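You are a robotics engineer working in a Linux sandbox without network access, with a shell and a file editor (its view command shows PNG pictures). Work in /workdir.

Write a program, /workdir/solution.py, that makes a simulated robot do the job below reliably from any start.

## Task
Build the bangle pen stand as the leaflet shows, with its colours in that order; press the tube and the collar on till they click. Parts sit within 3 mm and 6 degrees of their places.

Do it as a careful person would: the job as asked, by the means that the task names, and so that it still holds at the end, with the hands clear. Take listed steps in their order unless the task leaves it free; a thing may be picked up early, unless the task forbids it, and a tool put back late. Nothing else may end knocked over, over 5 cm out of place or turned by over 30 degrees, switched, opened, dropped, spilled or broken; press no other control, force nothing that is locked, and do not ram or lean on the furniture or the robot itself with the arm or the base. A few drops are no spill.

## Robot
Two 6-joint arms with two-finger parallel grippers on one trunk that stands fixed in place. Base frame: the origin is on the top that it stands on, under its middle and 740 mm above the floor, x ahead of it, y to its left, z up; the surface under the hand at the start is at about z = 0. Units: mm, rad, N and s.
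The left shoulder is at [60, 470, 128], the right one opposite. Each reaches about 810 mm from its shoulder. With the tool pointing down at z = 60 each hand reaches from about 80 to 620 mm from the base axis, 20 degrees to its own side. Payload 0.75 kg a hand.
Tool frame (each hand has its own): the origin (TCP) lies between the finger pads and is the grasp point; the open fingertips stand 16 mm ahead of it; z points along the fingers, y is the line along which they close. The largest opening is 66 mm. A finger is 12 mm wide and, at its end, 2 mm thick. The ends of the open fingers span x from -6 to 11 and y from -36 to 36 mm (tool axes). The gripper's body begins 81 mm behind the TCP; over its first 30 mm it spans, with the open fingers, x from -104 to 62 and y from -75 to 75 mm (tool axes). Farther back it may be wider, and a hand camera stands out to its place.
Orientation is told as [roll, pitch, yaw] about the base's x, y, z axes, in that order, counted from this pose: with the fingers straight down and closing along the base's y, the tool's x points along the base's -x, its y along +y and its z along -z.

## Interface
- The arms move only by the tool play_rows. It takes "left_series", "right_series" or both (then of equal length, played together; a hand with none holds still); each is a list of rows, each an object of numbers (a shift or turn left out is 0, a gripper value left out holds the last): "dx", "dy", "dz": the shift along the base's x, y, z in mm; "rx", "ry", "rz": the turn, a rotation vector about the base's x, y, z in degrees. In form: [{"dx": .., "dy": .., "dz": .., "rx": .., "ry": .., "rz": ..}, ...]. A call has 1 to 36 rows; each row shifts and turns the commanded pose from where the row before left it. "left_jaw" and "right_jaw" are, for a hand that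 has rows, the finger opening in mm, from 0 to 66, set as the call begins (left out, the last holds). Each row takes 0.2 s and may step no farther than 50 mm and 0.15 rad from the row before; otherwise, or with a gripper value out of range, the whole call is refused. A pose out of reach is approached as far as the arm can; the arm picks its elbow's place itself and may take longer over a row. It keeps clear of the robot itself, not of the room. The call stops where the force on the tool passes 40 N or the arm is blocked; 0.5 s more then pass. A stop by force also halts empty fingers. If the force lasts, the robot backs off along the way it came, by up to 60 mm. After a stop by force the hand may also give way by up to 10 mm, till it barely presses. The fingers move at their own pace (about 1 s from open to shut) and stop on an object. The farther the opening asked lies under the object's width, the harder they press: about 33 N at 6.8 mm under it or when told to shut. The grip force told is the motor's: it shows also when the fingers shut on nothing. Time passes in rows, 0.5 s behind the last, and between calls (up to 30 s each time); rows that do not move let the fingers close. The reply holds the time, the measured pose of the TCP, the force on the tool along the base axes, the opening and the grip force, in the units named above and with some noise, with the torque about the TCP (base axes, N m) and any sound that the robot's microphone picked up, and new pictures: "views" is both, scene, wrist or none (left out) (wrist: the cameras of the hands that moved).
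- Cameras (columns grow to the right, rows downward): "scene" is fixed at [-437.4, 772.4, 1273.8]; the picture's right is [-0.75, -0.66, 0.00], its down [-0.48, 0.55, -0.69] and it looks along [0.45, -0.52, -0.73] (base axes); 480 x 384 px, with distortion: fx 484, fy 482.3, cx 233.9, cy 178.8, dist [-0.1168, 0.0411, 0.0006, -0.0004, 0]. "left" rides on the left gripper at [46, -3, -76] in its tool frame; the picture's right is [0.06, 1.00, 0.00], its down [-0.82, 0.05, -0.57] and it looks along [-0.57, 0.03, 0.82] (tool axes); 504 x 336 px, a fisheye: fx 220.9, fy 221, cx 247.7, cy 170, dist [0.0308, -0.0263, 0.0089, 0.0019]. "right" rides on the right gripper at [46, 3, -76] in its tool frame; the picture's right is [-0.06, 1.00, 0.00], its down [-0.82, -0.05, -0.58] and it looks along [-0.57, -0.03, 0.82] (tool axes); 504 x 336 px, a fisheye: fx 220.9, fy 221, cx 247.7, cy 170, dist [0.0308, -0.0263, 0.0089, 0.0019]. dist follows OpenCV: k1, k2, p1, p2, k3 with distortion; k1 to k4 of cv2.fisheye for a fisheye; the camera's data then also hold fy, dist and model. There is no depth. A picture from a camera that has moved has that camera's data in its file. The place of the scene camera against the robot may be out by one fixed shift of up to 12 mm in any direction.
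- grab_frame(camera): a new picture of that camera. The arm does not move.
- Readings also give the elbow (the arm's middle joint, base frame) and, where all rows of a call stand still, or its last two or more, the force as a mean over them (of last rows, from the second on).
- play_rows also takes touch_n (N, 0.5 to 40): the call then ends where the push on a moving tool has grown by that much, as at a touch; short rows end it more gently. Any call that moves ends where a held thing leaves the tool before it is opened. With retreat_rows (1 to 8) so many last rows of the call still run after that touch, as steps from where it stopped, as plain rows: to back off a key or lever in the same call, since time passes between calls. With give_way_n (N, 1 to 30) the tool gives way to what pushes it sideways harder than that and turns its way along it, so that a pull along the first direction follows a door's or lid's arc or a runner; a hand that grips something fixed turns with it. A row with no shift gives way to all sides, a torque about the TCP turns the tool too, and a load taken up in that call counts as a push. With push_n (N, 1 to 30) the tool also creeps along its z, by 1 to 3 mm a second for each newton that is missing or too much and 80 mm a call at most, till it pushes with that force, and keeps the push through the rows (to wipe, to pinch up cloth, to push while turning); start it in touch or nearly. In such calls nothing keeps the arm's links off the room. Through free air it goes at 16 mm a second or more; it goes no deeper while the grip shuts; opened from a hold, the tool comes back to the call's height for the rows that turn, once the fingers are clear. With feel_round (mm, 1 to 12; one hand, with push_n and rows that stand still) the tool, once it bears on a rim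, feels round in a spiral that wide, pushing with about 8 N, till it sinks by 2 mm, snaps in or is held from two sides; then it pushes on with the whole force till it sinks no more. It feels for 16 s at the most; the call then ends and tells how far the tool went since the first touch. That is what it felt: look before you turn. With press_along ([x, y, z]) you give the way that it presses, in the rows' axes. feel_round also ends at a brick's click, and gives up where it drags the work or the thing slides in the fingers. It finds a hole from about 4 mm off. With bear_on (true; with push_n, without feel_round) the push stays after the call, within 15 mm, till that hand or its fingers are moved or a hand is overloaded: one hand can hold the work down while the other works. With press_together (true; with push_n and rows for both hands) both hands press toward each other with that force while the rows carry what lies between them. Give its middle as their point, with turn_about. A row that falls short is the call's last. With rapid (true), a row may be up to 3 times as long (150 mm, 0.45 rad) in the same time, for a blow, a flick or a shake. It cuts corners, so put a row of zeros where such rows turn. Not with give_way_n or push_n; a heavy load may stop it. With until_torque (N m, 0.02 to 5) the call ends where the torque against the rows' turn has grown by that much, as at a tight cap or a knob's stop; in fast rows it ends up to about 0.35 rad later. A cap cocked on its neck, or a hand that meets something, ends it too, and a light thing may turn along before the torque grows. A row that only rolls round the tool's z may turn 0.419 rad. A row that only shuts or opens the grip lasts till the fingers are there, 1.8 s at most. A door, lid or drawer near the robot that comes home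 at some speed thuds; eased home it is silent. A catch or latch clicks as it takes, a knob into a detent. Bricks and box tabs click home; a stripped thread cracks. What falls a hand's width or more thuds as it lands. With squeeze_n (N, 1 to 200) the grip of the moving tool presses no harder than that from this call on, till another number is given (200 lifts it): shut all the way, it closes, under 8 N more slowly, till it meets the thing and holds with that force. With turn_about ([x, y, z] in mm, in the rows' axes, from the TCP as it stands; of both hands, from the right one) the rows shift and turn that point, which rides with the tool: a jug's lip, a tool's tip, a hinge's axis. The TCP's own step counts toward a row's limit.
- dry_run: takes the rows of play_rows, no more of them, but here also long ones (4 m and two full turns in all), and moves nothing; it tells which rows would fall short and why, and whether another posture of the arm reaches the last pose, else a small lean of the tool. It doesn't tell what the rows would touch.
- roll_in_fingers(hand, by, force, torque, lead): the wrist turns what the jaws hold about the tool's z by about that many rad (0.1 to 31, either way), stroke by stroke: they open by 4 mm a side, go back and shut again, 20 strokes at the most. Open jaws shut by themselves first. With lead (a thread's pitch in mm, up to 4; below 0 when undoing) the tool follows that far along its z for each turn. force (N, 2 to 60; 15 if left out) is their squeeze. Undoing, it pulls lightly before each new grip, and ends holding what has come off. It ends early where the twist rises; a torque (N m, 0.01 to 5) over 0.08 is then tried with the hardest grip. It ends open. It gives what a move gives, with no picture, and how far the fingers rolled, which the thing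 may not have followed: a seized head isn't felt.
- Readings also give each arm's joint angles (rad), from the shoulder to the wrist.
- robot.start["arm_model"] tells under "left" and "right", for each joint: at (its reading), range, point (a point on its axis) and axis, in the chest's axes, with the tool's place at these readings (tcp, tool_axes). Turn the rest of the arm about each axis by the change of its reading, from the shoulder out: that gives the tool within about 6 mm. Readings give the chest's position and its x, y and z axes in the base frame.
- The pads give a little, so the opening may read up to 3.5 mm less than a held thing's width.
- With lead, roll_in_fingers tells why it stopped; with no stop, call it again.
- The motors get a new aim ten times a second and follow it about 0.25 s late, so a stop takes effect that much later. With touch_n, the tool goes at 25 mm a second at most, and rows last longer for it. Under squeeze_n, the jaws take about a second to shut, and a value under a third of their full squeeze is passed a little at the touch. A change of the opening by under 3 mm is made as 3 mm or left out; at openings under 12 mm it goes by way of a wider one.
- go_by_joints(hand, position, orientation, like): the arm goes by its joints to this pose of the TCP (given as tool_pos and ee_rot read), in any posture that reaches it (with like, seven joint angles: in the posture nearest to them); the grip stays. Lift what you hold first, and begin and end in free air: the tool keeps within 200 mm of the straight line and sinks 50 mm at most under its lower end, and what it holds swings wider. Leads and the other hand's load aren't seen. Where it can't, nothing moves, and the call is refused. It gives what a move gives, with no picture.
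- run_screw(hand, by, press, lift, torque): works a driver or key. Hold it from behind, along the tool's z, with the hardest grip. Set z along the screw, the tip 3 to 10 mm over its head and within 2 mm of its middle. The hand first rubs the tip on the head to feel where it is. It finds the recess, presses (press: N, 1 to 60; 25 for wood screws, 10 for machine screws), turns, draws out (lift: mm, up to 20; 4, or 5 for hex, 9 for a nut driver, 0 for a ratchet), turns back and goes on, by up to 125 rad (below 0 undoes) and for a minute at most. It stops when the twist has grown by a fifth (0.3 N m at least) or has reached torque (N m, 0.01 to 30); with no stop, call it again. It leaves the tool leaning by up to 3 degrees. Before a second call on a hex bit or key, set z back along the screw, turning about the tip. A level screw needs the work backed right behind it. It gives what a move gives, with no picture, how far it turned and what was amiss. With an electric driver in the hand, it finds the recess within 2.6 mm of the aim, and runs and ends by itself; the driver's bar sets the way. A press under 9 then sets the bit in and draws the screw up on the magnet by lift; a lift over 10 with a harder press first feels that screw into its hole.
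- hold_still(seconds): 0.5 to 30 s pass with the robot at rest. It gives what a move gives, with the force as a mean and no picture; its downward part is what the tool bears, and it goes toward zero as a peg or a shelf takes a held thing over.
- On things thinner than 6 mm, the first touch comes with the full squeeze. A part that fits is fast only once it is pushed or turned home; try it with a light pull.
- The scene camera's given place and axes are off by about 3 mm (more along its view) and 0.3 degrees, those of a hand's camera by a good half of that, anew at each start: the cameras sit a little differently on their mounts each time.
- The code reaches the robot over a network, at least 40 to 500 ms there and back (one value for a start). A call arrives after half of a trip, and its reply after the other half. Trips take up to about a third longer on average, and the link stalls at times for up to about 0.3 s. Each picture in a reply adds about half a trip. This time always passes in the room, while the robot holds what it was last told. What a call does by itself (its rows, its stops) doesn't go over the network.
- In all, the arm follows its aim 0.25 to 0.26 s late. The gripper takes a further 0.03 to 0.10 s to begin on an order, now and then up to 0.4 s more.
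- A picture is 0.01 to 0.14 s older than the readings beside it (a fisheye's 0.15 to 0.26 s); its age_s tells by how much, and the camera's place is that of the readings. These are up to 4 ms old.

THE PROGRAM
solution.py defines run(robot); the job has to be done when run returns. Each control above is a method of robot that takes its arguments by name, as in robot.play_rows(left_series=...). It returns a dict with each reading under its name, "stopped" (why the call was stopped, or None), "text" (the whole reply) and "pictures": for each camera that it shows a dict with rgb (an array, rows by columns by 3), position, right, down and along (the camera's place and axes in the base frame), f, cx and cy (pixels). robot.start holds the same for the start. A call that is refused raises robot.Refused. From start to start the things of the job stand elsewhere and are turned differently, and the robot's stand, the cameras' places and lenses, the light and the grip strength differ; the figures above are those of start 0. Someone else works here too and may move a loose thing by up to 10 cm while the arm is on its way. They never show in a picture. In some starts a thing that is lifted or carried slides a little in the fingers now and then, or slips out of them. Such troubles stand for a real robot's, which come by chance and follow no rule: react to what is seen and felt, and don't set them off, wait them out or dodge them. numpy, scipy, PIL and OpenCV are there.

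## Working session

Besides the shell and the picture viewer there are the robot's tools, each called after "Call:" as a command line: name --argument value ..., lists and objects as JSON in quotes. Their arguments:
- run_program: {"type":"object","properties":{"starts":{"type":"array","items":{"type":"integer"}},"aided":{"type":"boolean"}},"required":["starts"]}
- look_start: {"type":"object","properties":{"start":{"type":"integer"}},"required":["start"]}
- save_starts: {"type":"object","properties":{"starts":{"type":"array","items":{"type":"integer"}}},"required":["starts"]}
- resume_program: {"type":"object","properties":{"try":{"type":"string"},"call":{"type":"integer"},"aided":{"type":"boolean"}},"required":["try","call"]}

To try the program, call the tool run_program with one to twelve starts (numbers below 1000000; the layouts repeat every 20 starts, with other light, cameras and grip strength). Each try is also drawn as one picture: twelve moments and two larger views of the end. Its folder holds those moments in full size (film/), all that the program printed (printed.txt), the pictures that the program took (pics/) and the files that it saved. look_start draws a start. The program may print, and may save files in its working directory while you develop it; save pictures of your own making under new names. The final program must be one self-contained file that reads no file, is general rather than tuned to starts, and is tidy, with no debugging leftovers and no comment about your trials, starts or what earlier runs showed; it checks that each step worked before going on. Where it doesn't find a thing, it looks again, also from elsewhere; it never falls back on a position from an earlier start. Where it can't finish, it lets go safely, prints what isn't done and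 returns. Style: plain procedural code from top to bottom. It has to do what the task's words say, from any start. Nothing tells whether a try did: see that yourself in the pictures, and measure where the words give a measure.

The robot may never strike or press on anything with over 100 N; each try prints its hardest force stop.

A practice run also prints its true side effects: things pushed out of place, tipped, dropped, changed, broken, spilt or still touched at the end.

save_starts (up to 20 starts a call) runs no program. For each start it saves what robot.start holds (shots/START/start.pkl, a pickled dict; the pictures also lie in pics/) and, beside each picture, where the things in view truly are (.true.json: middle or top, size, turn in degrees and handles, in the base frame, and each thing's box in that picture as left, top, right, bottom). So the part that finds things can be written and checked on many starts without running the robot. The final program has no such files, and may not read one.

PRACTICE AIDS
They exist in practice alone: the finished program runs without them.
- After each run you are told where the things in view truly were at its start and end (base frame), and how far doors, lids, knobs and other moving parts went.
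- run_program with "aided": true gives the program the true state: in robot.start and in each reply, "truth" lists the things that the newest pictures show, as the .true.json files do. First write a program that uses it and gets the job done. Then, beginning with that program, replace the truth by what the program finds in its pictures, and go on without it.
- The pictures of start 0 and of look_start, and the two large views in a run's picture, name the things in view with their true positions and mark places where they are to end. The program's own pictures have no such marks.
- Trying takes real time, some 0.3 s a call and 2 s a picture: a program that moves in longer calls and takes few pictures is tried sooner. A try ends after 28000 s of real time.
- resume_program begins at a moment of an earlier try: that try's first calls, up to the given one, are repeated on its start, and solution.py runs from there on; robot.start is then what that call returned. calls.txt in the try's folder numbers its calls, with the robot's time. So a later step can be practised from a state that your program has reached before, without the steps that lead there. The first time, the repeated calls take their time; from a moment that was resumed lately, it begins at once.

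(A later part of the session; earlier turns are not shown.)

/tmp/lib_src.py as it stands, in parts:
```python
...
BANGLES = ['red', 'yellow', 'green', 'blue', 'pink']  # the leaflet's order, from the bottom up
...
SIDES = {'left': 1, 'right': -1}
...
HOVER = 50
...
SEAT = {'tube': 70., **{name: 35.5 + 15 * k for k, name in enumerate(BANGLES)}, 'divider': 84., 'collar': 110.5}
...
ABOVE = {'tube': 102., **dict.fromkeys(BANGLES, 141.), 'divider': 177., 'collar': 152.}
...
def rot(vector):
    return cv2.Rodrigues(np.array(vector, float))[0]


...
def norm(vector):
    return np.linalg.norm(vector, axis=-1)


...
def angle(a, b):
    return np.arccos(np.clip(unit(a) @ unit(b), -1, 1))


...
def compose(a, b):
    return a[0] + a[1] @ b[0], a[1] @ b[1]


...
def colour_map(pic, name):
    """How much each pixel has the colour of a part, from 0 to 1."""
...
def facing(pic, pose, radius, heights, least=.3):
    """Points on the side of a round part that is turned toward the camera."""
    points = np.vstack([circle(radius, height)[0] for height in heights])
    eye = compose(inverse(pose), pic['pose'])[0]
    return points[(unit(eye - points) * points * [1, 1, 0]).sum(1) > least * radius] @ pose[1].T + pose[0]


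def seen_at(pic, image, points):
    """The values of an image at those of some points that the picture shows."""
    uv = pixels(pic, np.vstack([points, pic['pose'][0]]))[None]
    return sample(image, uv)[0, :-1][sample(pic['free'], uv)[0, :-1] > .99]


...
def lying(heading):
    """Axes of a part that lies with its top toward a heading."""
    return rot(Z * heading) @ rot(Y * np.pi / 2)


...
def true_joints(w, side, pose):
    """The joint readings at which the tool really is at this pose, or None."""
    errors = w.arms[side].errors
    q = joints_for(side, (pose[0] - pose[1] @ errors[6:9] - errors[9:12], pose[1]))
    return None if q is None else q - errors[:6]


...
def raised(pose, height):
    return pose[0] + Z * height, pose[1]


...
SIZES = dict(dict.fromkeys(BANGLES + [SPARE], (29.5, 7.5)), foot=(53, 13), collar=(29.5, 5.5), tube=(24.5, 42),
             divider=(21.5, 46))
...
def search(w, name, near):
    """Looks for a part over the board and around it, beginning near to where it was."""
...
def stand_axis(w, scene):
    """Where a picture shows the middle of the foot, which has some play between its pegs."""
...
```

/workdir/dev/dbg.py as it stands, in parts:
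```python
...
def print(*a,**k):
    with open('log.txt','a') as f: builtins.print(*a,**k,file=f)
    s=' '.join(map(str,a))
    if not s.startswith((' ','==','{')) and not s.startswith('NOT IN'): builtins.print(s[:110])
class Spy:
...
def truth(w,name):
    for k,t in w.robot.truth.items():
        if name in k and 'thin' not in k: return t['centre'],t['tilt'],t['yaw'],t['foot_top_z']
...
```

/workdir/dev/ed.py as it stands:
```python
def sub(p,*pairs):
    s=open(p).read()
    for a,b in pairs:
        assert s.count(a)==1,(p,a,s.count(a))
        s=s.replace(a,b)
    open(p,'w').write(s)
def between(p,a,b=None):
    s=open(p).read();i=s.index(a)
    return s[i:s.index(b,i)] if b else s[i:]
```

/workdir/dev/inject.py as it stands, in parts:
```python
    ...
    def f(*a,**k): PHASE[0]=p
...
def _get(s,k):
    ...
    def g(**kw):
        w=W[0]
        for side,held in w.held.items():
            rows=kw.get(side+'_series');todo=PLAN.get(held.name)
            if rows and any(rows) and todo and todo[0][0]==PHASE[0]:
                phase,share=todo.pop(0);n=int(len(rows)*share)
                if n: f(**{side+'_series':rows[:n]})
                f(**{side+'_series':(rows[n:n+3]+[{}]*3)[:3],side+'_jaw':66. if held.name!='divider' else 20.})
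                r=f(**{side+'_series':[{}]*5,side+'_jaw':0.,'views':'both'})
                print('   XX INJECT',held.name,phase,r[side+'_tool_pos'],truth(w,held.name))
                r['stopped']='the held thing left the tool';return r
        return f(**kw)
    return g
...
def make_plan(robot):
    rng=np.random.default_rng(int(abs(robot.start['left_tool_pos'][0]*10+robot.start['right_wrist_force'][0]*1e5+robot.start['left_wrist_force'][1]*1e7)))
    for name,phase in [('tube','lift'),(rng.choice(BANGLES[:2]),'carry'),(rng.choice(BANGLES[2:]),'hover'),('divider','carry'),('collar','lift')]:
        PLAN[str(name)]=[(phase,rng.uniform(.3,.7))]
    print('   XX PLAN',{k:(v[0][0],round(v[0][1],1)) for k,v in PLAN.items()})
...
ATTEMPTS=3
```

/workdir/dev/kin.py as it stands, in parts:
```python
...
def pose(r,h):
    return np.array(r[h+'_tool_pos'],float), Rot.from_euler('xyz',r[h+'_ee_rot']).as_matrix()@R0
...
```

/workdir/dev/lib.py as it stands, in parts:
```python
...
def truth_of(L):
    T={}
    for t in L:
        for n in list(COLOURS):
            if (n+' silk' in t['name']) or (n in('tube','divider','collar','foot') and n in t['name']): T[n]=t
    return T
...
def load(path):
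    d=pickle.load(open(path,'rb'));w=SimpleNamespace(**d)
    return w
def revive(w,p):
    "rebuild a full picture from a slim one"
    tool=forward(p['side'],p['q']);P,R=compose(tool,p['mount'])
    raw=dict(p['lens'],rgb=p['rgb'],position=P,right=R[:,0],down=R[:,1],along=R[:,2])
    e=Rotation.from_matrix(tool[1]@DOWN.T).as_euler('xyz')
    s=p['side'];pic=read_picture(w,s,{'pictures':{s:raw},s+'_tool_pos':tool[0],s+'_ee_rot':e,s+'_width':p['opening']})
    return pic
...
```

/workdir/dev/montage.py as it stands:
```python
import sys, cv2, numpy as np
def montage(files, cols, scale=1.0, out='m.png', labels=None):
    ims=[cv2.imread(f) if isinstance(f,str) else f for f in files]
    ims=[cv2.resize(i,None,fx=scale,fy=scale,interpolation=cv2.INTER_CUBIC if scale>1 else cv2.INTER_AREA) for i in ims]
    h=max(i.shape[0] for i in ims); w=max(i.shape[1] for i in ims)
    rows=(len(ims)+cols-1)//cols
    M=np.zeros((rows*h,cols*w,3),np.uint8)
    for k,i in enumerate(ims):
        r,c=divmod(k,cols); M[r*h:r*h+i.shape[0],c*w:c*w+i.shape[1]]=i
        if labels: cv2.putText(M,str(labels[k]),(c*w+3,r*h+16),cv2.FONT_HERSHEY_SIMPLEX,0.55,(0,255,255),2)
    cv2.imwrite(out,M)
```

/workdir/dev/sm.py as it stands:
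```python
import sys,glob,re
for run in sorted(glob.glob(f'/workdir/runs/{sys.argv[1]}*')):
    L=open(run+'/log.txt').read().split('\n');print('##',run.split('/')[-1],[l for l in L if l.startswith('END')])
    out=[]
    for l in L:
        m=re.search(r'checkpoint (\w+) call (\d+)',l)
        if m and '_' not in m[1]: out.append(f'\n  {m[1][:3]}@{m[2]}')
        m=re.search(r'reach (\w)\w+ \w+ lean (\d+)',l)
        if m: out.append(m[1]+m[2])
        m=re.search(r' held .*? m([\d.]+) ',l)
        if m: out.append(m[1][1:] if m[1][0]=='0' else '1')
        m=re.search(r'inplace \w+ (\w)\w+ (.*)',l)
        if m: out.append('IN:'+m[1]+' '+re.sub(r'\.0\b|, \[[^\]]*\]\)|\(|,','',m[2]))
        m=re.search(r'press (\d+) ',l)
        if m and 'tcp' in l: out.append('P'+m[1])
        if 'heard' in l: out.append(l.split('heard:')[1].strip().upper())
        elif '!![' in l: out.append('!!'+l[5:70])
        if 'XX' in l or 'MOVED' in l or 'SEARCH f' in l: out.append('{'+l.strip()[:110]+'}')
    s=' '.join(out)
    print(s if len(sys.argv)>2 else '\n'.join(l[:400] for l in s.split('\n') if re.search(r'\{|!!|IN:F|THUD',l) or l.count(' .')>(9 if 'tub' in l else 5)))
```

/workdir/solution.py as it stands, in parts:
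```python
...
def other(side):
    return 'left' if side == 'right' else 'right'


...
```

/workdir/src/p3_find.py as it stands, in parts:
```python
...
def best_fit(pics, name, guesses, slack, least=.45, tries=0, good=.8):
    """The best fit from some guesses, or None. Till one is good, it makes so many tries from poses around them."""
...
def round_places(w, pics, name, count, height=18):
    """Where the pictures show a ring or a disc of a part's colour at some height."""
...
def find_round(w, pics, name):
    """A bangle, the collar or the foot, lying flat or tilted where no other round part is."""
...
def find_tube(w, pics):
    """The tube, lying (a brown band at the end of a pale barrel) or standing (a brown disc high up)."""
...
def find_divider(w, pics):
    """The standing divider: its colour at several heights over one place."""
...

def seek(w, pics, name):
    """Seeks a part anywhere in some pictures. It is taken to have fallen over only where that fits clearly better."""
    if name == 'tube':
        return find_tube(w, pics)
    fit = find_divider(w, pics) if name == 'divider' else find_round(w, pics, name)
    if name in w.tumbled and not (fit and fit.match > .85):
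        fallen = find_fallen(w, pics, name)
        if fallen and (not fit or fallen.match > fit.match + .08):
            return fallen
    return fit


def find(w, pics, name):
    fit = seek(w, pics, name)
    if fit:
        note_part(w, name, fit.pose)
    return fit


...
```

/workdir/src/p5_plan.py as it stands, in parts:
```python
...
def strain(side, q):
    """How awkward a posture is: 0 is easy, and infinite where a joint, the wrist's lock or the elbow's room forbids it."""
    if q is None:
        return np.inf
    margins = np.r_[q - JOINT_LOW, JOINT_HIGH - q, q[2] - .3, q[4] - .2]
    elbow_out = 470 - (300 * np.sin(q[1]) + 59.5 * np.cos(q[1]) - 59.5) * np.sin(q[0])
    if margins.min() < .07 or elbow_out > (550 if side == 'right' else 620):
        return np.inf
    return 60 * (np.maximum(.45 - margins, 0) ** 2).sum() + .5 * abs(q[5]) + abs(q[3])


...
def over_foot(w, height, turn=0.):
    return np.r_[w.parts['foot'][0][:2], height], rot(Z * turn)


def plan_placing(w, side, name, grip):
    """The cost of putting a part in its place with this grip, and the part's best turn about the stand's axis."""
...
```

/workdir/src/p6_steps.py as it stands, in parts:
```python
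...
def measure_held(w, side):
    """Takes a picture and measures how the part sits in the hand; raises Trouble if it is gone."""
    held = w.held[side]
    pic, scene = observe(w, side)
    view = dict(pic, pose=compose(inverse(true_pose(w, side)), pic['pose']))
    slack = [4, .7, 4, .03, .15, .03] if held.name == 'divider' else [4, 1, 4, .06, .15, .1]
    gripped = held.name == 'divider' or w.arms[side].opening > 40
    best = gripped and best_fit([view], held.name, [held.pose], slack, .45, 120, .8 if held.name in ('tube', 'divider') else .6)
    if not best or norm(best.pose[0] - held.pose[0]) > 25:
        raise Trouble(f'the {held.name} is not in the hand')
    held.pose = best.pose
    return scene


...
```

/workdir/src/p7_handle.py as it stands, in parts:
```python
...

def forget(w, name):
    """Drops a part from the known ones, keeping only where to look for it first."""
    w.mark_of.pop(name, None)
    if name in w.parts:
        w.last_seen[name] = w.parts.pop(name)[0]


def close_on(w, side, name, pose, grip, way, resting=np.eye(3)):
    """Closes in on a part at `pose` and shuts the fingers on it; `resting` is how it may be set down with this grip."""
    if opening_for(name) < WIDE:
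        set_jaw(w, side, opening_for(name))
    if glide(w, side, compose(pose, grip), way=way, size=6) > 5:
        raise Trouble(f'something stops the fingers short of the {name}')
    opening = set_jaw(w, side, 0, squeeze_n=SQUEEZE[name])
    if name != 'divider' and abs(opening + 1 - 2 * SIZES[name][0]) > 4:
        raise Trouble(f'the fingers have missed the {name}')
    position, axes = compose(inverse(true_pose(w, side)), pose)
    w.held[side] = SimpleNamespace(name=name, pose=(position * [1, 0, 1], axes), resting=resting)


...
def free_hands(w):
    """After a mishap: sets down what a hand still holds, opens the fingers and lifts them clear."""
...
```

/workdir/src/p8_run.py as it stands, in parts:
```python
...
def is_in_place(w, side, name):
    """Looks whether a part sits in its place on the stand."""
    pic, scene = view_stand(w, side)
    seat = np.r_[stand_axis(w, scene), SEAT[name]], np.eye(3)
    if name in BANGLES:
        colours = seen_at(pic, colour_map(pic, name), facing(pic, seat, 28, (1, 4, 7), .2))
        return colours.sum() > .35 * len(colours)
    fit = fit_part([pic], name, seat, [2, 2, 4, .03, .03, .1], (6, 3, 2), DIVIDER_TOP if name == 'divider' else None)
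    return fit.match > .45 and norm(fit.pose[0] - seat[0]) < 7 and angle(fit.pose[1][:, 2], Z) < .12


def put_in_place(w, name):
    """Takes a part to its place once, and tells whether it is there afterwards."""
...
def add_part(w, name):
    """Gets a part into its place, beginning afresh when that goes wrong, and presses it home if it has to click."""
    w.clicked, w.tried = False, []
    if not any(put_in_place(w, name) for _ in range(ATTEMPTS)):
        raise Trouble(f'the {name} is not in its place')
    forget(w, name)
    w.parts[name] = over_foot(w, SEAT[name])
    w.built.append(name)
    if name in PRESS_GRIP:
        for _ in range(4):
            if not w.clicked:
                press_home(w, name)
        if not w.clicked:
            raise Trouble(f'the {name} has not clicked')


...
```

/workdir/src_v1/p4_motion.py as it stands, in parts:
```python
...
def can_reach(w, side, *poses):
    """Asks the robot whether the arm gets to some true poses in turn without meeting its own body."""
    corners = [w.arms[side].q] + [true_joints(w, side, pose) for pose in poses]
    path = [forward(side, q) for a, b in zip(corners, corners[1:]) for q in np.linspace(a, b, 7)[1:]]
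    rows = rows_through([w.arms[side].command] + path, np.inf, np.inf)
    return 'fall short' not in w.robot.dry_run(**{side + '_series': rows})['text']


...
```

```bash
cd /workdir && cat > dev/s26.py <<'E'
from lib import *
# how the tool moves when the command is relaxed before the fingers open
A=[]
for d in sorted(sum((glob.glob(f'/workdir/runs/{a}*/log.pkl') for a in sys.argv[1:]),[])):
    w=load(d);L=[x for x in w.log if x[1]=='play_rows']
    for a,b,c in zip(L,L[1:],L[2:]):
        for s in SIDES:
            if c[2].get(s+'_jaw',0)>10 and b[3][s+'_grip_force']>4 and s+'_series' in b[2]:
                m=np.array(b[3][s+'_tool_pos'])-a[3][s+'_tool_pos'];A.append(np.r_[norm(m[:2]),m[2],b[3][s+'_joint angles'][3]])
A=np.array(A);print(len(A),'lateral',np.percentile(A[:,0],[50,90,99,100]),'dz',np.percentile(A[:,1],[0,1,10,50,90,99,100]))
print(A[np.argsort(-abs(A[:,1]))[:6]].T)
E
python3 dev/s26.py 027 028 029
cat > dev/s27.py <<'E'
from lib import *
import json
# plans on all layouts, from the true poses
for s in range(20):
    T=truth_of([t for f in glob.glob(f'/workdir/shots/{s}/pics/*.true.json') for t in json.load(open(f))['things']])
    w=SimpleNamespace(arms={k:SimpleNamespace(errors=np.zeros(15)) for k in SIDES},tried=[],built=['foot'],held={},parts={})
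    for n,t in T.items():
        yaw=np.radians(t['yaw']);w.parts[n]=(np.array(t['centre'],float),lying(yaw+np.pi/2*(1 if s%2 else -1)) if n=='tube' else rot(Z*yaw*(n=='divider')))
    out=[]
    for n in ['tube']+BANGLES+['divider','collar']:
        try:
            P,side,grip=(plan_side_grasp if n=='tube' else plan_top_grasp)(w,n)
            q=true_joints(w,side,raised(compose(P,grip),HOVER))[2]
            if n!='tube':
                turn=plan_placing(w,side,n,grip)[1];q=min(q,true_joints(w,side,compose(over_foot(w,ABOVE[n],turn),grip))[2])
            out.append('%s%.0f/%.2f'%(side[0],np.degrees(angle(compose(P,grip)[1][:,2],-Z)),q))
        except Trouble as e: out.append('XXXX')
        w.parts[n]=over_foot(w,SEAT[n]);w.built.append(n)
    print(s,*out)
E
sed -i 's/q\[2\] - \.3, q\[4\]/q[2] - .42, q[4]/' src/p5_plan.py; python3 dev/s27.py | sed 's#/0\.#/.#g'
```

```text
155 lateral [0.32 0.97 1.71 2.47] dz [-6.6  -5.22 -1.62  0.1   1.32  3.93  4.4 ]
[[ 0.82  0.22  0.28  0.71  0.2   0.36]
 [-6.6  -5.6  -4.9  -4.6   4.4  -4.3 ]
 [ 1.06  0.93  0.94  0.9   0.99  0.93]]
0 l0/1.36 l0/1.11 r7/.74 r7/.74 l0/1.11 r7/.74 l0/.72 r7/.68
1 l0/1.38 l0/1.36 r0/.83 r0/.83 l0/1.36 r0/.83 l0/1.20 r0/.77
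2 l0/.96 l0/1.11 l0/.95 r7/.74 l0/1.11 r7/.74 l14/.81 r7/.68
3 l0/1.06 l14/.84 r0/1.22 r0/1.22 r7/.88 r0/1.22 r7/.66 r0/1.19
4 l0/1.99 l0/1.36 r0/.83 r0/.83 r0/.83 r0/.83 r7/.84 r0/.77
5 l15/1.01 l0/.94 l0/.94 r0/1.08 l0/.94 r0/1.08 l0/.71 r0/1.04
6 l15/.82 l0/1.11 l0/1.11 r7/.74 r7/.74 l0/1.11 r14/.71 r7/.68
7 l15/1.04 l14/.84 r0/1.22 r0/1.22 r0/.84 r0/1.22 r0/1.05 r0/1.19
8 l15/1.85 l0/1.26 l0/.99 r0/.65 l7/1.40 r0/.65 l0/1.01 r7/.88
9 l0/1.36 l0/1.26 l0/1.26 r0/.65 l0/1.26 r0/.65 l0/1.09 r7/.88
10 l0/.95 l14/.84 r0/1.22 r0/1.22 r0/.71 r0/1.22 r0/1.05 r0/1.19
11 l15/.98 l0/.74 r0/.91 r0/.91 l0/.74 r0/.91 r7/.79 r0/.87
12 l15/1.33 l0/1.11 l0/1.11 r7/.74 l0/1.11 r7/.74 l0/.92 r7/.68
13 l0/1.20 l0/1.11 l0/.79 r7/.74 l0/1.11 l0/1.11 l0/.92 r7/.68
14 r0/.68 l0/.74 r0/.91 r0/.91 l0/.74 r0/.91 r7/.90 r0/.87
15 l0/1.43 r0/1.09 r0/1.36 r0/1.36 r0/1.22 r14/1.06 r0/1.20 r0/1.32
16 r0/.65 l0/.94 l0/.94 r0/1.08 l0/.94 r0/1.08 r0/.89 r0/1.04
17 l15/1.00 l0/.74 l0/.74 r0/.91 l0/.74 r0/.91 l7/.73 r0/.87
18 l0/1.09 r0/1.18 r0/1.36 r7/1.50 l7/.75 r0/1.36 r0/1.20 r0/1.32
19 l15/.99 l7/1.28 l0/1.11 r7/.74 l0/1.11 r7/.74 l0/.92 r7/.68
```

```bash
cd /workdir && cat > dev/s28.py <<'E'
from lib import *
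import re
R={}
for d in sorted(sum((glob.glob(f'/workdir/runs/{a}*/log.pkl') for a in sys.argv[1:]),[])):
    w=load(d)
    for l in open(d[:-3]+'txt'):
        m=re.search(r'\[(\d+)\] inplace (\w+) True',l)
        if m and m[2] in BANGLES:
            p=[p for p in w.pics if p.get('n')==int(m[1])][0];pic=revive(w,p);pic['pose']=p['pose'];name=m[2]
            seat=np.r_[stand_axis(w,pic),SEAT[name]],np.eye(3)
            v=[seen_at(pic,colour_map(pic,name),facing(pic,seat,28,h,.2)).mean() for h in((1,4,7),(-2,1),(14,17),(17,20))]
            R.setdefault((name,d.split('/')[-2][:3]=='031' and d.split('/')[-2]),[]).append(v)
for k,v in R.items(): print(k,'min',np.min(v,0),'max',np.max(v,0)) if not k[1] or k[0]=='pink' else 0
E
python3 dev/s28.py 027 028 029 031_start150
```

```text
('red', False) min [0.93 0.86 0.   0.  ] max [1.   1.   0.32 0.11]
('yellow', False) min [0.62 0.68 0.01 0.01] max [1.   1.   0.31 0.1 ]
('green', False) min [0.88 0.37 0.05 0.02] max [1.   0.95 0.13 0.08]
('blue', False) min [0.98 0.9  0.13 0.09] max [1.   1.   0.39 0.3 ]
('pink', False) min [0.6  0.7  0.09 0.06] max [1.   0.99 0.31 0.16]
('pink', '031_start150') min [0.36 0.   0.96 0.79] max [0.36 0.   0.96 0.79]
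```

```bash
cd /workdir && python3 - <<'E'
import sys;sys.path.insert(0,'dev')
from ed import *
sub('src/p4_motion.py',("""for pose in poses]
    path = [forward""","""for pose in poses]
    if any(q is None for q in corners):
        return False
    path = [forward"""))
sub('src/p7_handle.py',("""    if name != 'divider' and abs(opening + 1 - 2 * SIZES[name][0]) > 4:
""","""    width = 1 if name == 'divider' else 2 * SIZES[name][0] - 1
    if abs(opening - width) > 4 or w.reply[side + '_grip_force'] < 2:
"""))
sub('src/p6_steps.py',("""    if not best or norm(best.pose[0] - held.pose[0]) > 25:""","""    if not best or best.view < .38 or norm(best.pose[0] - held.pose[0]) > 25:"""))
sub('src/p8_run.py',("""        colours = seen_at(pic, colour_map(pic, name), facing(pic, seat, 28, (1, 4, 7), .2))
        return colours.sum() > .35 * len(colours)
""","""        colours = [seen_at(pic, colour_map(pic, name), facing(pic, seat, 28, heights, .2)) for heights in ((1, 4, 7), (17, 20))]
        there, above = (colour.sum() / max(len(colour), 1) for colour in colours)
        return there > max(.35, above)
"""))
p='src/p3_find.py'
sub(p,(between(p,'def seek(w','def find(w'),'''def find_caught(w, pics, name):
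    """A ring that has caught on the tube's rim."""
    places = [place for place in round_places(w, pics, name, 2, 115) if norm(place - over_foot(w, 115)[0]) < 35]
    return best_fit(pics, name, [(place, np.eye(3)) for place in places], [8, 8, 8, .25, .25, .01], .5, 30)


def seek(w, pics, name):
    """Seeks a part anywhere in some pictures. After a mishap it may also lie otherwise, if that fits clearly better."""
    if name == 'tube':
        return find_tube(w, pics)
    fit = find_divider(w, pics) if name == 'divider' else find_round(w, pics, name)
    if name in w.tumbled:
        for finder in [find_fallen] + [find_caught] * (name != 'divider'):
            odd = None if fit and fit.match > .85 else finder(w, pics, name)
            fit = odd if odd and (not fit or odd.match > fit.match + .08) else fit
    return fit


'''))
sub('src/p8_run.py',("""        forget(w, name)
        w.tumbled.add(name)
        free_hands(w)
    return is_in_place""","""        forget(w, name)
        free_hands(w)
    w.tumbled.add(name)
    return is_in_place"""))
p='dev/inject.py'
sub(p,(between(p,"                f(**{side+'_series':(rows[n:n+3]","        return f(**kw)"),"""                f(**{side+'_series':[{}]*3,side+'_jaw':66. if held.name!='divider' else 20.})
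                r=f(**{side+'_series':[{}]*5,side+'_jaw':0.})
                print('   XX INJECT',held.name,phase,r[side+'_tool_pos'],truth(w,held.name))
                return f(**dict(kw,**{side+'_series':rows[n:]}))
"""),("[('tube','lift'),(rng.choice(BANGLES[:2]),'carry'),(rng.choice(BANGLES[2:]),'hover'),('divider','carry'),('collar','lift')]",
"[(rng.choice(BANGLES[:2]),'carry'),(rng.choice(BANGLES[2:]),'hover'),('divider',str(rng.choice(['carry','lift']))),('collar',str(rng.choice(['carry','hover'])))]"))
E
grep -h "held . divider" runs/02[789]*/log.txt runs/031*/log.txt | grep -o " v0\.[0-9]*" | sort | uniq -c | head -5;  grep -h " held " runs/02[789]*/log.txt | grep -v divider | grep -o " v0\.[0-9]*" | sort | uniq -c | head -3
```

```text
      1  v0.30
      1  v0.44
      3  v0.48
      4  v0.49
     12  v0.50
      3  v0.71
      5  v0.72
      1  v0.73
```

```bash
cd /workdir && python3 - <<'E'
import sys;sys.path.insert(0,'dev')
from ed import *
sub('src/p8_run.py',("""    w.tumbled.add(name)
    return is_in_place(w, side, name) or (name not in w.parts and is_in_place(w, other(side), name))""","""    return is_in_place(w, side, name) or is_in_place(w, other(side), name)"""),
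("""    if not any(put_in_place(w, name) for _ in range(ATTEMPTS)):
        raise""","""    for _ in range(ATTEMPTS):
        if put_in_place(w, name):
            break
        w.tumbled.add(name)
    else:
        raise"""))
E
cat src/p*.py dev/dbg.py dev/inject.py > solution.py && python3 -c "import solution"; sed -i "s/if not s.startswith((' ','==','{')) and not s.startswith('NOT IN'): builtins.print(s\[:110\])/if s.startswith(('END','Stopped','The ')): builtins.print(s[:110])/" dev/dbg.py; cat src/p*.py dev/dbg.py dev/inject.py > solution.py; grep -c "startswith(('END'" solution.py
```

```text
1
```

Call:
run_program --starts '[153,154,156,157]' --aided true

```text
start 153: the program ran to its end; ended at 875 s after 453 calls; force stops 0; side effects: none; picture: runs/032_start153/film.png
truly, at the start (base frame, mm): red silk bangle middle [303.0, 260.0, 20.0], turned -90.0 degrees; yellow silk bangle middle [225.0, -63.0, 20.0], turned -70.0 degrees; green silk bangle middle [348.0, -91.0, 20.0], turned 83.0 degrees; blue silk bangle middle [181.0, 139.0, 14.0], turned 12.0 degrees; pink silk bangle middle [165.0, 29.0, 8.0], turned 1.0 degrees; card divider middle [441.0, 147.0, 58.0], turned -74.0 degrees; card tube middle [392.0, 76.0, 37.0], turned -179.0 degrees; pearl collar middle [457.0, -129.0, 18.0], turned 135.0 degrees; round foot middle [303.0, 40.0, 25.0], turned -90.0 degrees; purple silk bangle middle [413.0, 240.0, 20.0], turned -90.0 degrees; cream work board middle [343.0, 40.0, 10.0], turned -90.0 degrees; pen stand leaflet middle [613.0, 40.0, 133.0], turned -90.0 degrees
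truly, at the end (base frame, mm): red silk bangle middle [303.0, 41.0, 36.0], turned 167.0 degrees; yellow silk bangle middle [302.0, 41.0, 51.0], turned -60.0 degrees; green silk bangle middle [303.0, 41.0, 66.0], turned 92.0 degrees; blue silk bangle middle [303.0, 40.0, 81.0], turned 41.0 degrees; pink silk bangle middle [303.0, 40.0, 96.0], turned -89.0 degrees; card divider middle [304.0, 41.0, 84.0], turned 179.0 degrees; card tube middle [303.0, 41.0, 70.0], turned 176.0 degrees; pearl collar middle [303.0, 41.0, 110.0], turned 124.0 degrees; purple silk bangle middle [413.0, 240.0, 20.0], turned -90.0 degrees; round foot middle [303.0, 41.0, 25.0], turned -90.0 degrees; cream work board middle [343.0, 40.0, 10.0], turned -90.0 degrees; thin bangle middle [258.0, 720.0, 18.0], turned -90.0 degrees; bangle rest middle [258.0, 720.0, 8.0], turned -90.0 degrees; thin bangle middle [160.0, 720.0, 18.0], turned -90.0 degrees
The pen stand is built.
END calls 453 t 874.6 built 9 MB 303 cpu 54

start 154: the program ran to its end; ended at 1011 s after 500 calls; force stops 0; side effects: none; picture: runs/032_start154/film.png
truly, at the start (base frame, mm): red silk bangle middle [303.0, 210.0, 20.0], turned -90.0 degrees; yellow silk bangle middle [170.0, 47.0, 8.0], turned -177.0 degrees; green silk bangle middle [334.0, -191.0, 20.0], turned 155.0 degrees; blue silk bangle middle [206.0, 177.0, 20.0], turned 112.0 degrees; pink silk bangle middle [225.0, -246.0, 20.0], turned 116.0 degrees; card divider middle [446.0, -139.0, 58.0], turned 24.0 degrees; card tube middle [416.0, -15.0, 37.0], turned 152.0 degrees; pearl collar middle [423.0, -230.0, 18.0], turned -90.0 degrees; round foot middle [303.0, -10.0, 25.0], turned -90.0 degrees; cream work board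 middle [343.0, -10.0, 10.0], turned -90.0 degrees; purple silk bangle middle [413.0, 190.0, 20.0], turned -90.0 degrees; pen stand leaflet middle [608.0, 5.0, 133.0], turned -87.0 degrees
truly, at the end (base frame, mm): red silk bangle middle [305.0, -11.0, 36.0], turned -100.0 degrees; yellow silk bangle middle [305.0, -11.0, 51.0], turned 158.0 degrees; green silk bangle middle [305.0, -11.0, 66.0], turned 147.0 degrees; blue silk bangle middle [304.0, -10.0, 81.0], turned -107.0 degrees; pink silk bangle middle [304.0, -10.0, 96.0], turned 127.0 degrees; card divider middle [305.0, -10.0, 84.0], turned 0.0 degrees; card tube middle [305.0, -10.0, 70.0], turned -123.0 degrees; pearl collar middle [305.0, -10.0, 110.0], turned -61.0 degrees; purple silk bangle middle [413.0, 190.0, 20.0], turned -90.0 degrees; round foot middle [305.0, -10.0, 25.0], turned -90.0 degrees; cream work board middle [343.0, -10.0, 10.0], turned -90.0 degrees
The pen stand is built.
END calls 500 t 1011.4 built 9 MB 304 cpu 68

start 156: the program ran to its end; ended at 806 s after 440 calls; force stops 0; side effects: none; picture: runs/032_start156/film.png
truly, at the start (base frame, mm): red silk bangle middle [253.0, 210.0, 20.0], turned -90.0 degrees; yellow silk bangle middle [110.0, -51.0, 8.0], turned 93.0 degrees; green silk bangle middle [272.0, -155.0, 20.0], turned 1.0 degrees; blue silk bangle middle [155.0, 238.0, 20.0], turned 19.0 degrees; pink silk bangle middle [189.0, -212.0, 20.0], turned 71.0 degrees; card divider middle [351.0, -85.0, 58.0], turned -93.0 degrees; card tube middle [401.0, -3.0, 37.0], turned 176.0 degrees; pearl collar middle [411.0, -229.0, 18.0], turned 28.0 degrees; purple silk bangle middle [363.0, 190.0, 20.0], turned -90.0 degrees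; round foot middle [253.0, -10.0, 25.0], turned -90.0 degrees; cream work board middle [293.0, -10.0, 10.0], turned -90.0 degrees; pen stand leaflet middle [576.0, -9.0, 133.0], turned -90.0 degrees
truly, at the end (base frame, mm): red silk bangle middle [253.0, -10.0, 36.0], turned -137.0 degrees; yellow silk bangle middle [253.0, -10.0, 51.0], turned 39.0 degrees; green silk bangle middle [252.0, -11.0, 66.0], turned -28.0 degrees; blue silk bangle middle [253.0, -10.0, 81.0], turned 20.0 degrees; pink silk bangle middle [253.0, -10.0, 96.0], turned 82.0 degrees; card divider middle [253.0, -11.0, 84.0], turned -179.0 degrees; card tube middle [253.0, -10.0, 70.0], turned -34.0 degrees; pearl collar middle [253.0, -10.0, 110.0], turned 69.0 degrees; purple silk bangle middle [363.0, 190.0, 20.0], turned -90.0 degrees; thin bangle middle [306.0, 670.0, 18.0], turned -90.0 degrees; thin bangle middle [208.0, 670.0, 18.0], turned -90.0 degrees; bangle rest middle [208.0, 670.0, 8.0], turned -90.0 degrees; round foot middle [253.0, -10.0, 25.0], turned -90.0 degrees; cream work board middle [293.0, -10.0, 10.0], turned -90.0 degrees; thin bangle middle [110.0, 670.0, 18.0], turned -90.0 degrees
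The pen stand is built.
END calls 440 t 805.8 built 9 MB 302 cpu 46

start 157: the program ran to its end; ended at 1707 s after 725 calls; force stops 0; side effects: none; picture: runs/032_start157/film.png
truly, at the start (base frame, mm): red silk bangle middle [316.0, 134.0, 20.0], turned 164.0 degrees; yellow silk bangle middle [206.0, 113.0, 20.0], turned -176.0 degrees; green silk bangle middle [342.0, -202.0, 20.0], turned -120.0 degrees; blue silk bangle middle [200.0, 222.0, 19.0], turned -116.0 degrees; pink silk bangle middle [191.0, -50.0, 16.0], turned -128.0 degrees; card divider middle [478.0, 115.0, 58.0], turned -91.0 degrees; card tube middle [434.0, 18.0, 37.0], turned 122.0 degrees; pearl collar middle [465.0, -194.0, 18.0], turned 162.0 degrees; purple silk bangle middle [413.0, 190.0, 20.0], turned -90.0 degrees; round foot middle [303.0, -10.0, 25.0], turned -90.0 degrees; cream work board middle [343.0, -10.0, 10.0], turned -90.0 degrees; pen stand leaflet middle [618.0, 6.0, 133.0], turned -91.0 degrees
truly, at the end (base frame, mm): red silk bangle middle [303.0, -10.0, 36.0], turned 163.0 degrees; yellow silk bangle middle [303.0, -10.0, 51.0], turned -165.0 degrees; green silk bangle middle [303.0, -10.0, 66.0], turned -99.0 degrees; blue silk bangle middle [304.0, -10.0, 81.0], turned -140.0 degrees; pink silk bangle middle [304.0, -10.0, 96.0], turned -160.0 degrees; card divider middle [514.0, 118.0, 46.0], turned -83.0 degrees; card tube middle [303.0, -10.0, 70.0], turned 15.0 degrees; pearl collar middle [465.0, -194.0, 18.0], turned 162.0 degrees; purple silk bangle middle [413.0, 190.0, 20.0], turned -90.0 degrees; bangle rest middle [258.0, 670.0, 8.0], turned -90.0 degrees; thin bangle middle [160.0, 670.0, 18.0], turned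 -90.0 degrees; round foot middle [303.0, -10.0, 25.0], turned -90.0 degrees; cream work board middle [343.0, -10.0, 10.0], turned -90.0 degrees
Stopped: the divider is not in its place. Not done: divider, collar.
END calls 725 t 1707.4 built 7 MB 376 cpu 229
```

```bash
cd /workdir; ls; ls src dev; wc -l src/*.py; python3 dev/sm.py 032 | tail -80
```

```text
dev
m.png
m2.png
pics
runs
shots
solution.py
src
src_v1
start0
dev:
a10.py
a13.py
a14.py
a15.py
c1.py
c2.py
c3.py
c4.py
c5.py
cam0.py
cams_004_start0.pkl
cams_004_start16.pkl
cams_004_start8.pkl
cams_005_start0.pkl
cams_all.pkl
col.py
collect.py
dbg.py
ed.py
exp2.py
exp3.py
exp4.py
exp5.py
exp6.py
exp7.py
exp8.py
h1.py
h2.py
inject.py
kin.py
lag.py
lib.py
montage.py
plot.py
res.sh
s1.py
s10.py
s11.py
s12.py
s13.py
s14.py
s15.py
s16.py
s17.py
s18.py
s19.py
s2.py
s20.py
s21.py
s22.py
s23.py
s24.py
s25.py
s26.py
s27.py
s28.py
s3.py
s4.py
s5.py
s6.py
s7.py
s8.py
s9.py
sheet.py
slides.py
sm.py
sv.py
t1.py
t2.py
t3.py
t4.py
t5.py
t6.py
vis.py
vis2.py

src:
p0_head.py
p1_camera.py
p2_shapes.py
p3_find.py
p4_motion.py
p5_plan.py
p6_steps.py
p7_handle.py
p8_run.py
  133 src/p0_head.py
  109 src/p1_camera.py
  166 src/p2_shapes.py
  324 src/p3_find.py
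  185 src/p4_motion.py
  257 src/p5_plan.py
  118 src/p6_steps.py
  209 src/p7_handle.py
   84 src/p8_run.py
 1585 total
## 032_start153 ['END calls 453 t 874.6 built 9 MB 303 cpu 54']
{XX PLAN {'red': ('carry', 0.5), 'pink': ('hover', 0.4), 'divider': ('carry', 0.4), 'collar': ('carry', 0.6)}} 
  tub@17 l89 .84 .81 {MOVED pink [164.6  28.4   5.9] [159.9  33.9  -9.8] ([165.0, 29.0, 8.0], 0, 1.0, [0.0, 15.0])} {MOVED yellow [225.4 -62.7  19. ] [225.  -63.4  11.1] ([225.0, -63.0, 20.0], 0, -70.0, [12.0, 27.0])} .86 .95 .92 .83 IN:T [ 0.5  1.9 67.5] [-0.7 -0.   1.1] m0.88 v0.99 [303 40 71] 0 175 [303 40 25] 0 -90 SNAP P8 
  red@82 l0 .83 THUD {XX INJECT red carry [329.0, 157.5, 156.7] ([326.0, 160.0, 20.0], 0, -103.0, [12.0, 27.0])} {XX measure_held the red is not in the hand} {MOVED yellow [225.  -63.4  19.5] [223.3 -68.   10.1] ([225.0, -63.0, 20.0], 0, -70.0, [12.0, 27.0])} {XX measure_held the red is not in the hand} IN:F 0.00 [326 160 20] 0 -103 [303 40 25] 0 -90 IN:F 0.00 [326 160 20] 0 -103 [303 40 25] 0 -90
  pin@252 l0 {SEARCH found 259 [92.2 57.1  2.5] ax[-0.   0.1 57.3] ([93.0, 58.0, 8.0], 0, 1.0, [0.0, 15.0])} l7 .75 .72 {XX INJECT pink hover [305.8, 32.8, 144.3] ([303.0, 41.0, 96.0], 0, -89.0, [88.0, 103.0])} {XX measure_held the pink is not in the hand} {XX measure_held the pink is not in the hand} IN:T 1.00 [303 41 96] 0 -89 [303 40 25] 0 -89 
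  div@285 l0 .92 THUD {XX INJECT divider carry [417.0, 132.0, 201.2] ([408.0, 191.0, 36.0], 85, 7.0, [3.0, 69.0])} {XX measure_held the divider is not in the hand} {XX measure_held the divider is not in the hand} IN:F [-0.2 -0.1 84. ] [0. 0. 0.] m0.00 v0.96 [408 191 36] 85 7 [303 40 25] 0 -89 IN:F [-0.3 -0.  84. ] [0. 0. 0.] m0.00 v0.96 [408 191 36] 85 7 [303 40 25] 0 -89 {SEARCH found 313 [417.5 
  col@379 r14 .69 THUD {XX INJECT collar carry [377.9, -20.9, 150.6] ([377.0, -20.0, 18.0], 0, 153.0, [12.0, 23.0])} {XX measure_held the collar is not in the hand} {XX measure_held the collar is not in the hand} IN:F [  0.4  -0.9 110.1] [ 0.2 -0.7 -1.4] m0.09 v0.99 [377 -20 18] 0 153 [303 40 25] 0 -89 IN:F [  0.4  -2.  112.5] [-0.2  0.4  1.5] m0.16 v0.99 [377 -20 18] 0 153 [303 40 25] 0 -89 r14 .
## 032_start154 ['END calls 500 t 1011.4 built 9 MB 304 cpu 68']
{XX PLAN {'yellow': ('carry', 0.4), 'green': ('hover', 0.6), 'divider': ('carry', 0.4), 'collar': ('hover', 0.6} 
  yel@125 r0 .87 THUD {XX INJECT yellow carry [194.8, 41.0, 148.4] ([188.0, 37.0, 16.0], 17, -172.0, [-1.0, 32.0])} {XX measure_held the yellow is not in the hand} {XX measure_held the yellow is not in the hand} IN:F 0.00 [188 37 16] 17 -172 [303 -11 25] 0 -89 IN:F 0.00 [188 37 16] 17 -172 [303 -11 25] 0 -89 r0 .75 .82 .78 .61 IN:T 0.99 [304 -10 51] 0 159 [304 -10 25] 0 -89 
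  gre@187 r0 .79 .80 {XX INJECT green hover [304.3, -7.9, 146.6] ([302.0, -11.0, 66.0], 0, 148.0, [58.0, 73.0])} {XX measure_held the green is not in the hand} {XX measure_held the green is not in the hand} IN:T 0.99 [302 -11 66] 0 148 [304 -10 25] 0 -89 
  div@289 r7 .97 {XX INJECT divider carry [414.5, -118.6, 204.0] ([367.0, -156.0, 34.0], 90, -57.0, [12.0, 55.0])} {XX measure_held the divider is not in the hand} {XX measure_held the divider is not in the hand} IN:F [ 1.7 -0.2 84. ] [0. 0. 0.] m0.00 v0.96 [367 -156 34] 90 -57 [305 -10 25] 0 -90 IN:F [ 1.7 -0.4 84. ] [0. 0. 0.] m0.00 v0.96 [367 -156 34] 90 -57 [305 -10 25] 0 -90 {SEARCH found 319
  col@452 r0 .85 .85 {XX INJECT collar hover [306.3, -7.6, 151.7] ([305.0, -11.0, 111.0], 0, -61.0, [105.0, 116.0])} {XX measure_held the collar is not in the hand} {XX measure_held the collar is not in the hand} IN:T [  1.6   0.1 111.1] [-0.4 -0.2 -0. ] m0.85 v0.99 [305 -10 111] 0 -61 [305 -10 25] 0 -90 P8 P16 SNAP P24
## 032_start156 ['END calls 440 t 805.8 built 9 MB 302 cpu 46']
{XX PLAN {'red': ('carry', 0.6), 'green': ('hover', 0.3), 'divider': ('carry', 0.7), 'collar': ('carry', 0.6)}} 
  red@85 l0 .83 THUD {XX INJECT red carry [274.7, 94.8, 158.8] ([274.0, 99.0, 20.0], 0, -97.0, [12.0, 27.0])} {XX measure_held the red is not in the hand} {XX measure_held the red is not in the hand} IN:F 0.00 [274 99 20] 0 -97 [253 -10 25] 0 -90 IN:F 0.00 [274 99 20] 0 -97 [253 -10 25] 0 -90 l0 l0 .80 .78 .86 .62 IN:T 0.99 [253 -10 36] 0 -137 [253 -11 25] 0 -90 
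  gre@190 r0 .74 .68 {XX INJECT green hover [249.0, -8.8, 152.1] ([253.0, -11.0, 66.0], 0, -28.0, [58.0, 73.0])} {XX measure_held the green is not in the hand} {XX measure_held the green is not in the hand} IN:T 0.99 [253 -11 66] 0 -28 [253 -10 25] 0 -90 
  div@283 r0 .80 THUD {XX INJECT divider carry [300.1, -53.7, 212.4] ([364.0, -23.0, 28.0], 90, -81.0, [-3.0, 59.0])} {XX measure_held the divider is not in the hand} {XX measure_held the divider is not in the hand} IN:F [ 0.4  0.1 84. ] [0. 0. 0.] m0.00 v0.96 [364 -23 28] 90 -81 [253 -10 25] 0 -90 IN:F [ 0.2 -0.4 84. ] [0. 0. 0.] m0.00 v0.96 [364 -23 28] 90 -81 [253 -10 25] 0 -90 {SEARCH found 31
  col@367 r0 .68 {XX INJECT collar carry [315.3, -64.5, 173.3] ([319.0, -66.0, 22.0], 8, -20.0, [11.0, 32.0])} {XX measure_held the collar is not in the hand} {XX measure_held the collar is not in the hand} IN:F [ -1.2  -1.4 108.3] [ 1.5 -0.9 -0. ] m0.17 v0.99 [319 -66 22] 8 -20 [253 -10 25] 0 -90 IN:F [ -0.7  -1.1 113.9] [ 0.3 -0.8  0. ] m0.12 v0.99 [319 -66 22] 8 -20 [253 -10 25] 0 -90 r7 .91 .7
## 032_start157 ['END calls 725 t 1707.4 built 7 MB 376 cpu 229']
{XX PLAN {'red': ('carry', 0.4), 'green': ('hover', 0.6), 'divider': ('lift', 0.4), 'collar': ('carry', 0.7)}} 
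  tub@17 r105 {XX close_on something stops the fingers short of the tube} IN:F [ 0.1  0.6 68.2] [ 1.8 -3.5  0.5] m0.18 v0.99 [434 18 37] 90 122 [303 -10 25] 0 -90 IN:F [ 1.4 -1.2 66.7] [-3.1 -1.1  6.2] m0.14 v0.99 [434 18 37] 90 122 [303 -10 25] 0 -90 {SEARCH found 31 [434.   18.2  35.3] ax[49.  29.7  0.1] ([434.0, 18.0, 37.0], 90, 122.0, [12.0, 61.0])} l90 .83 .83 .83 .94 .97 .97 IN:T [ 0.7  1.5 
  red@96 l0 .82 THUD {XX INJECT red carry [321.1, 106.2, 145.1] ([319.0, 107.0, 20.0], 0, 162.0, [12.0, 27.0])} {XX measure_held the red is not in the hand} {XX measure_held the red is not in the hand} IN:F 0.00 [319 107 20] 0 162 [303 -10 25] 0 -90 IN:F 0.00 [319 107 20] 0 162 [303 -10 25] 0 -90 l0 .82 .78 .84 .64 IN:T 1.00 [303 -11 36] 0 163 [303 -10 25] 0 -90 
  gre@198 r0 .84 .78 {XX INJECT green hover [305.5, -8.3, 146.7] ([306.0, -10.0, 111.0], 24, -100.0, [91.0, 132.0])} {XX measure_held the green is not in the hand} {XX measure_held the green is not in the hand} IN:T 1.00 [303 -10 66] 0 -99 [303 -10 25] 0 -90 
  div@289 l7 {XX INJECT divider lift [461.9, 110.7, 140.4] ([514.0, 118.0, 46.0], 48, -83.0, [-3.0, 95.0])} {XX measure_held the divider is not in the hand} {XX measure_held the divider is not in the hand} IN:F [-0.   0.3 84. ] [0. 0. 0.] m0.00 v0.96 [514 118 46] 48 -83 [303 -10 25] 0 -90 IN:F [-0.2  0.1 84. ] [0. 0. 0.] m0.00 v0.96 [514 118 46] 48 -83 [303 -10 25] 0 -90 {SEARCH found 315 [518.8 1
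```

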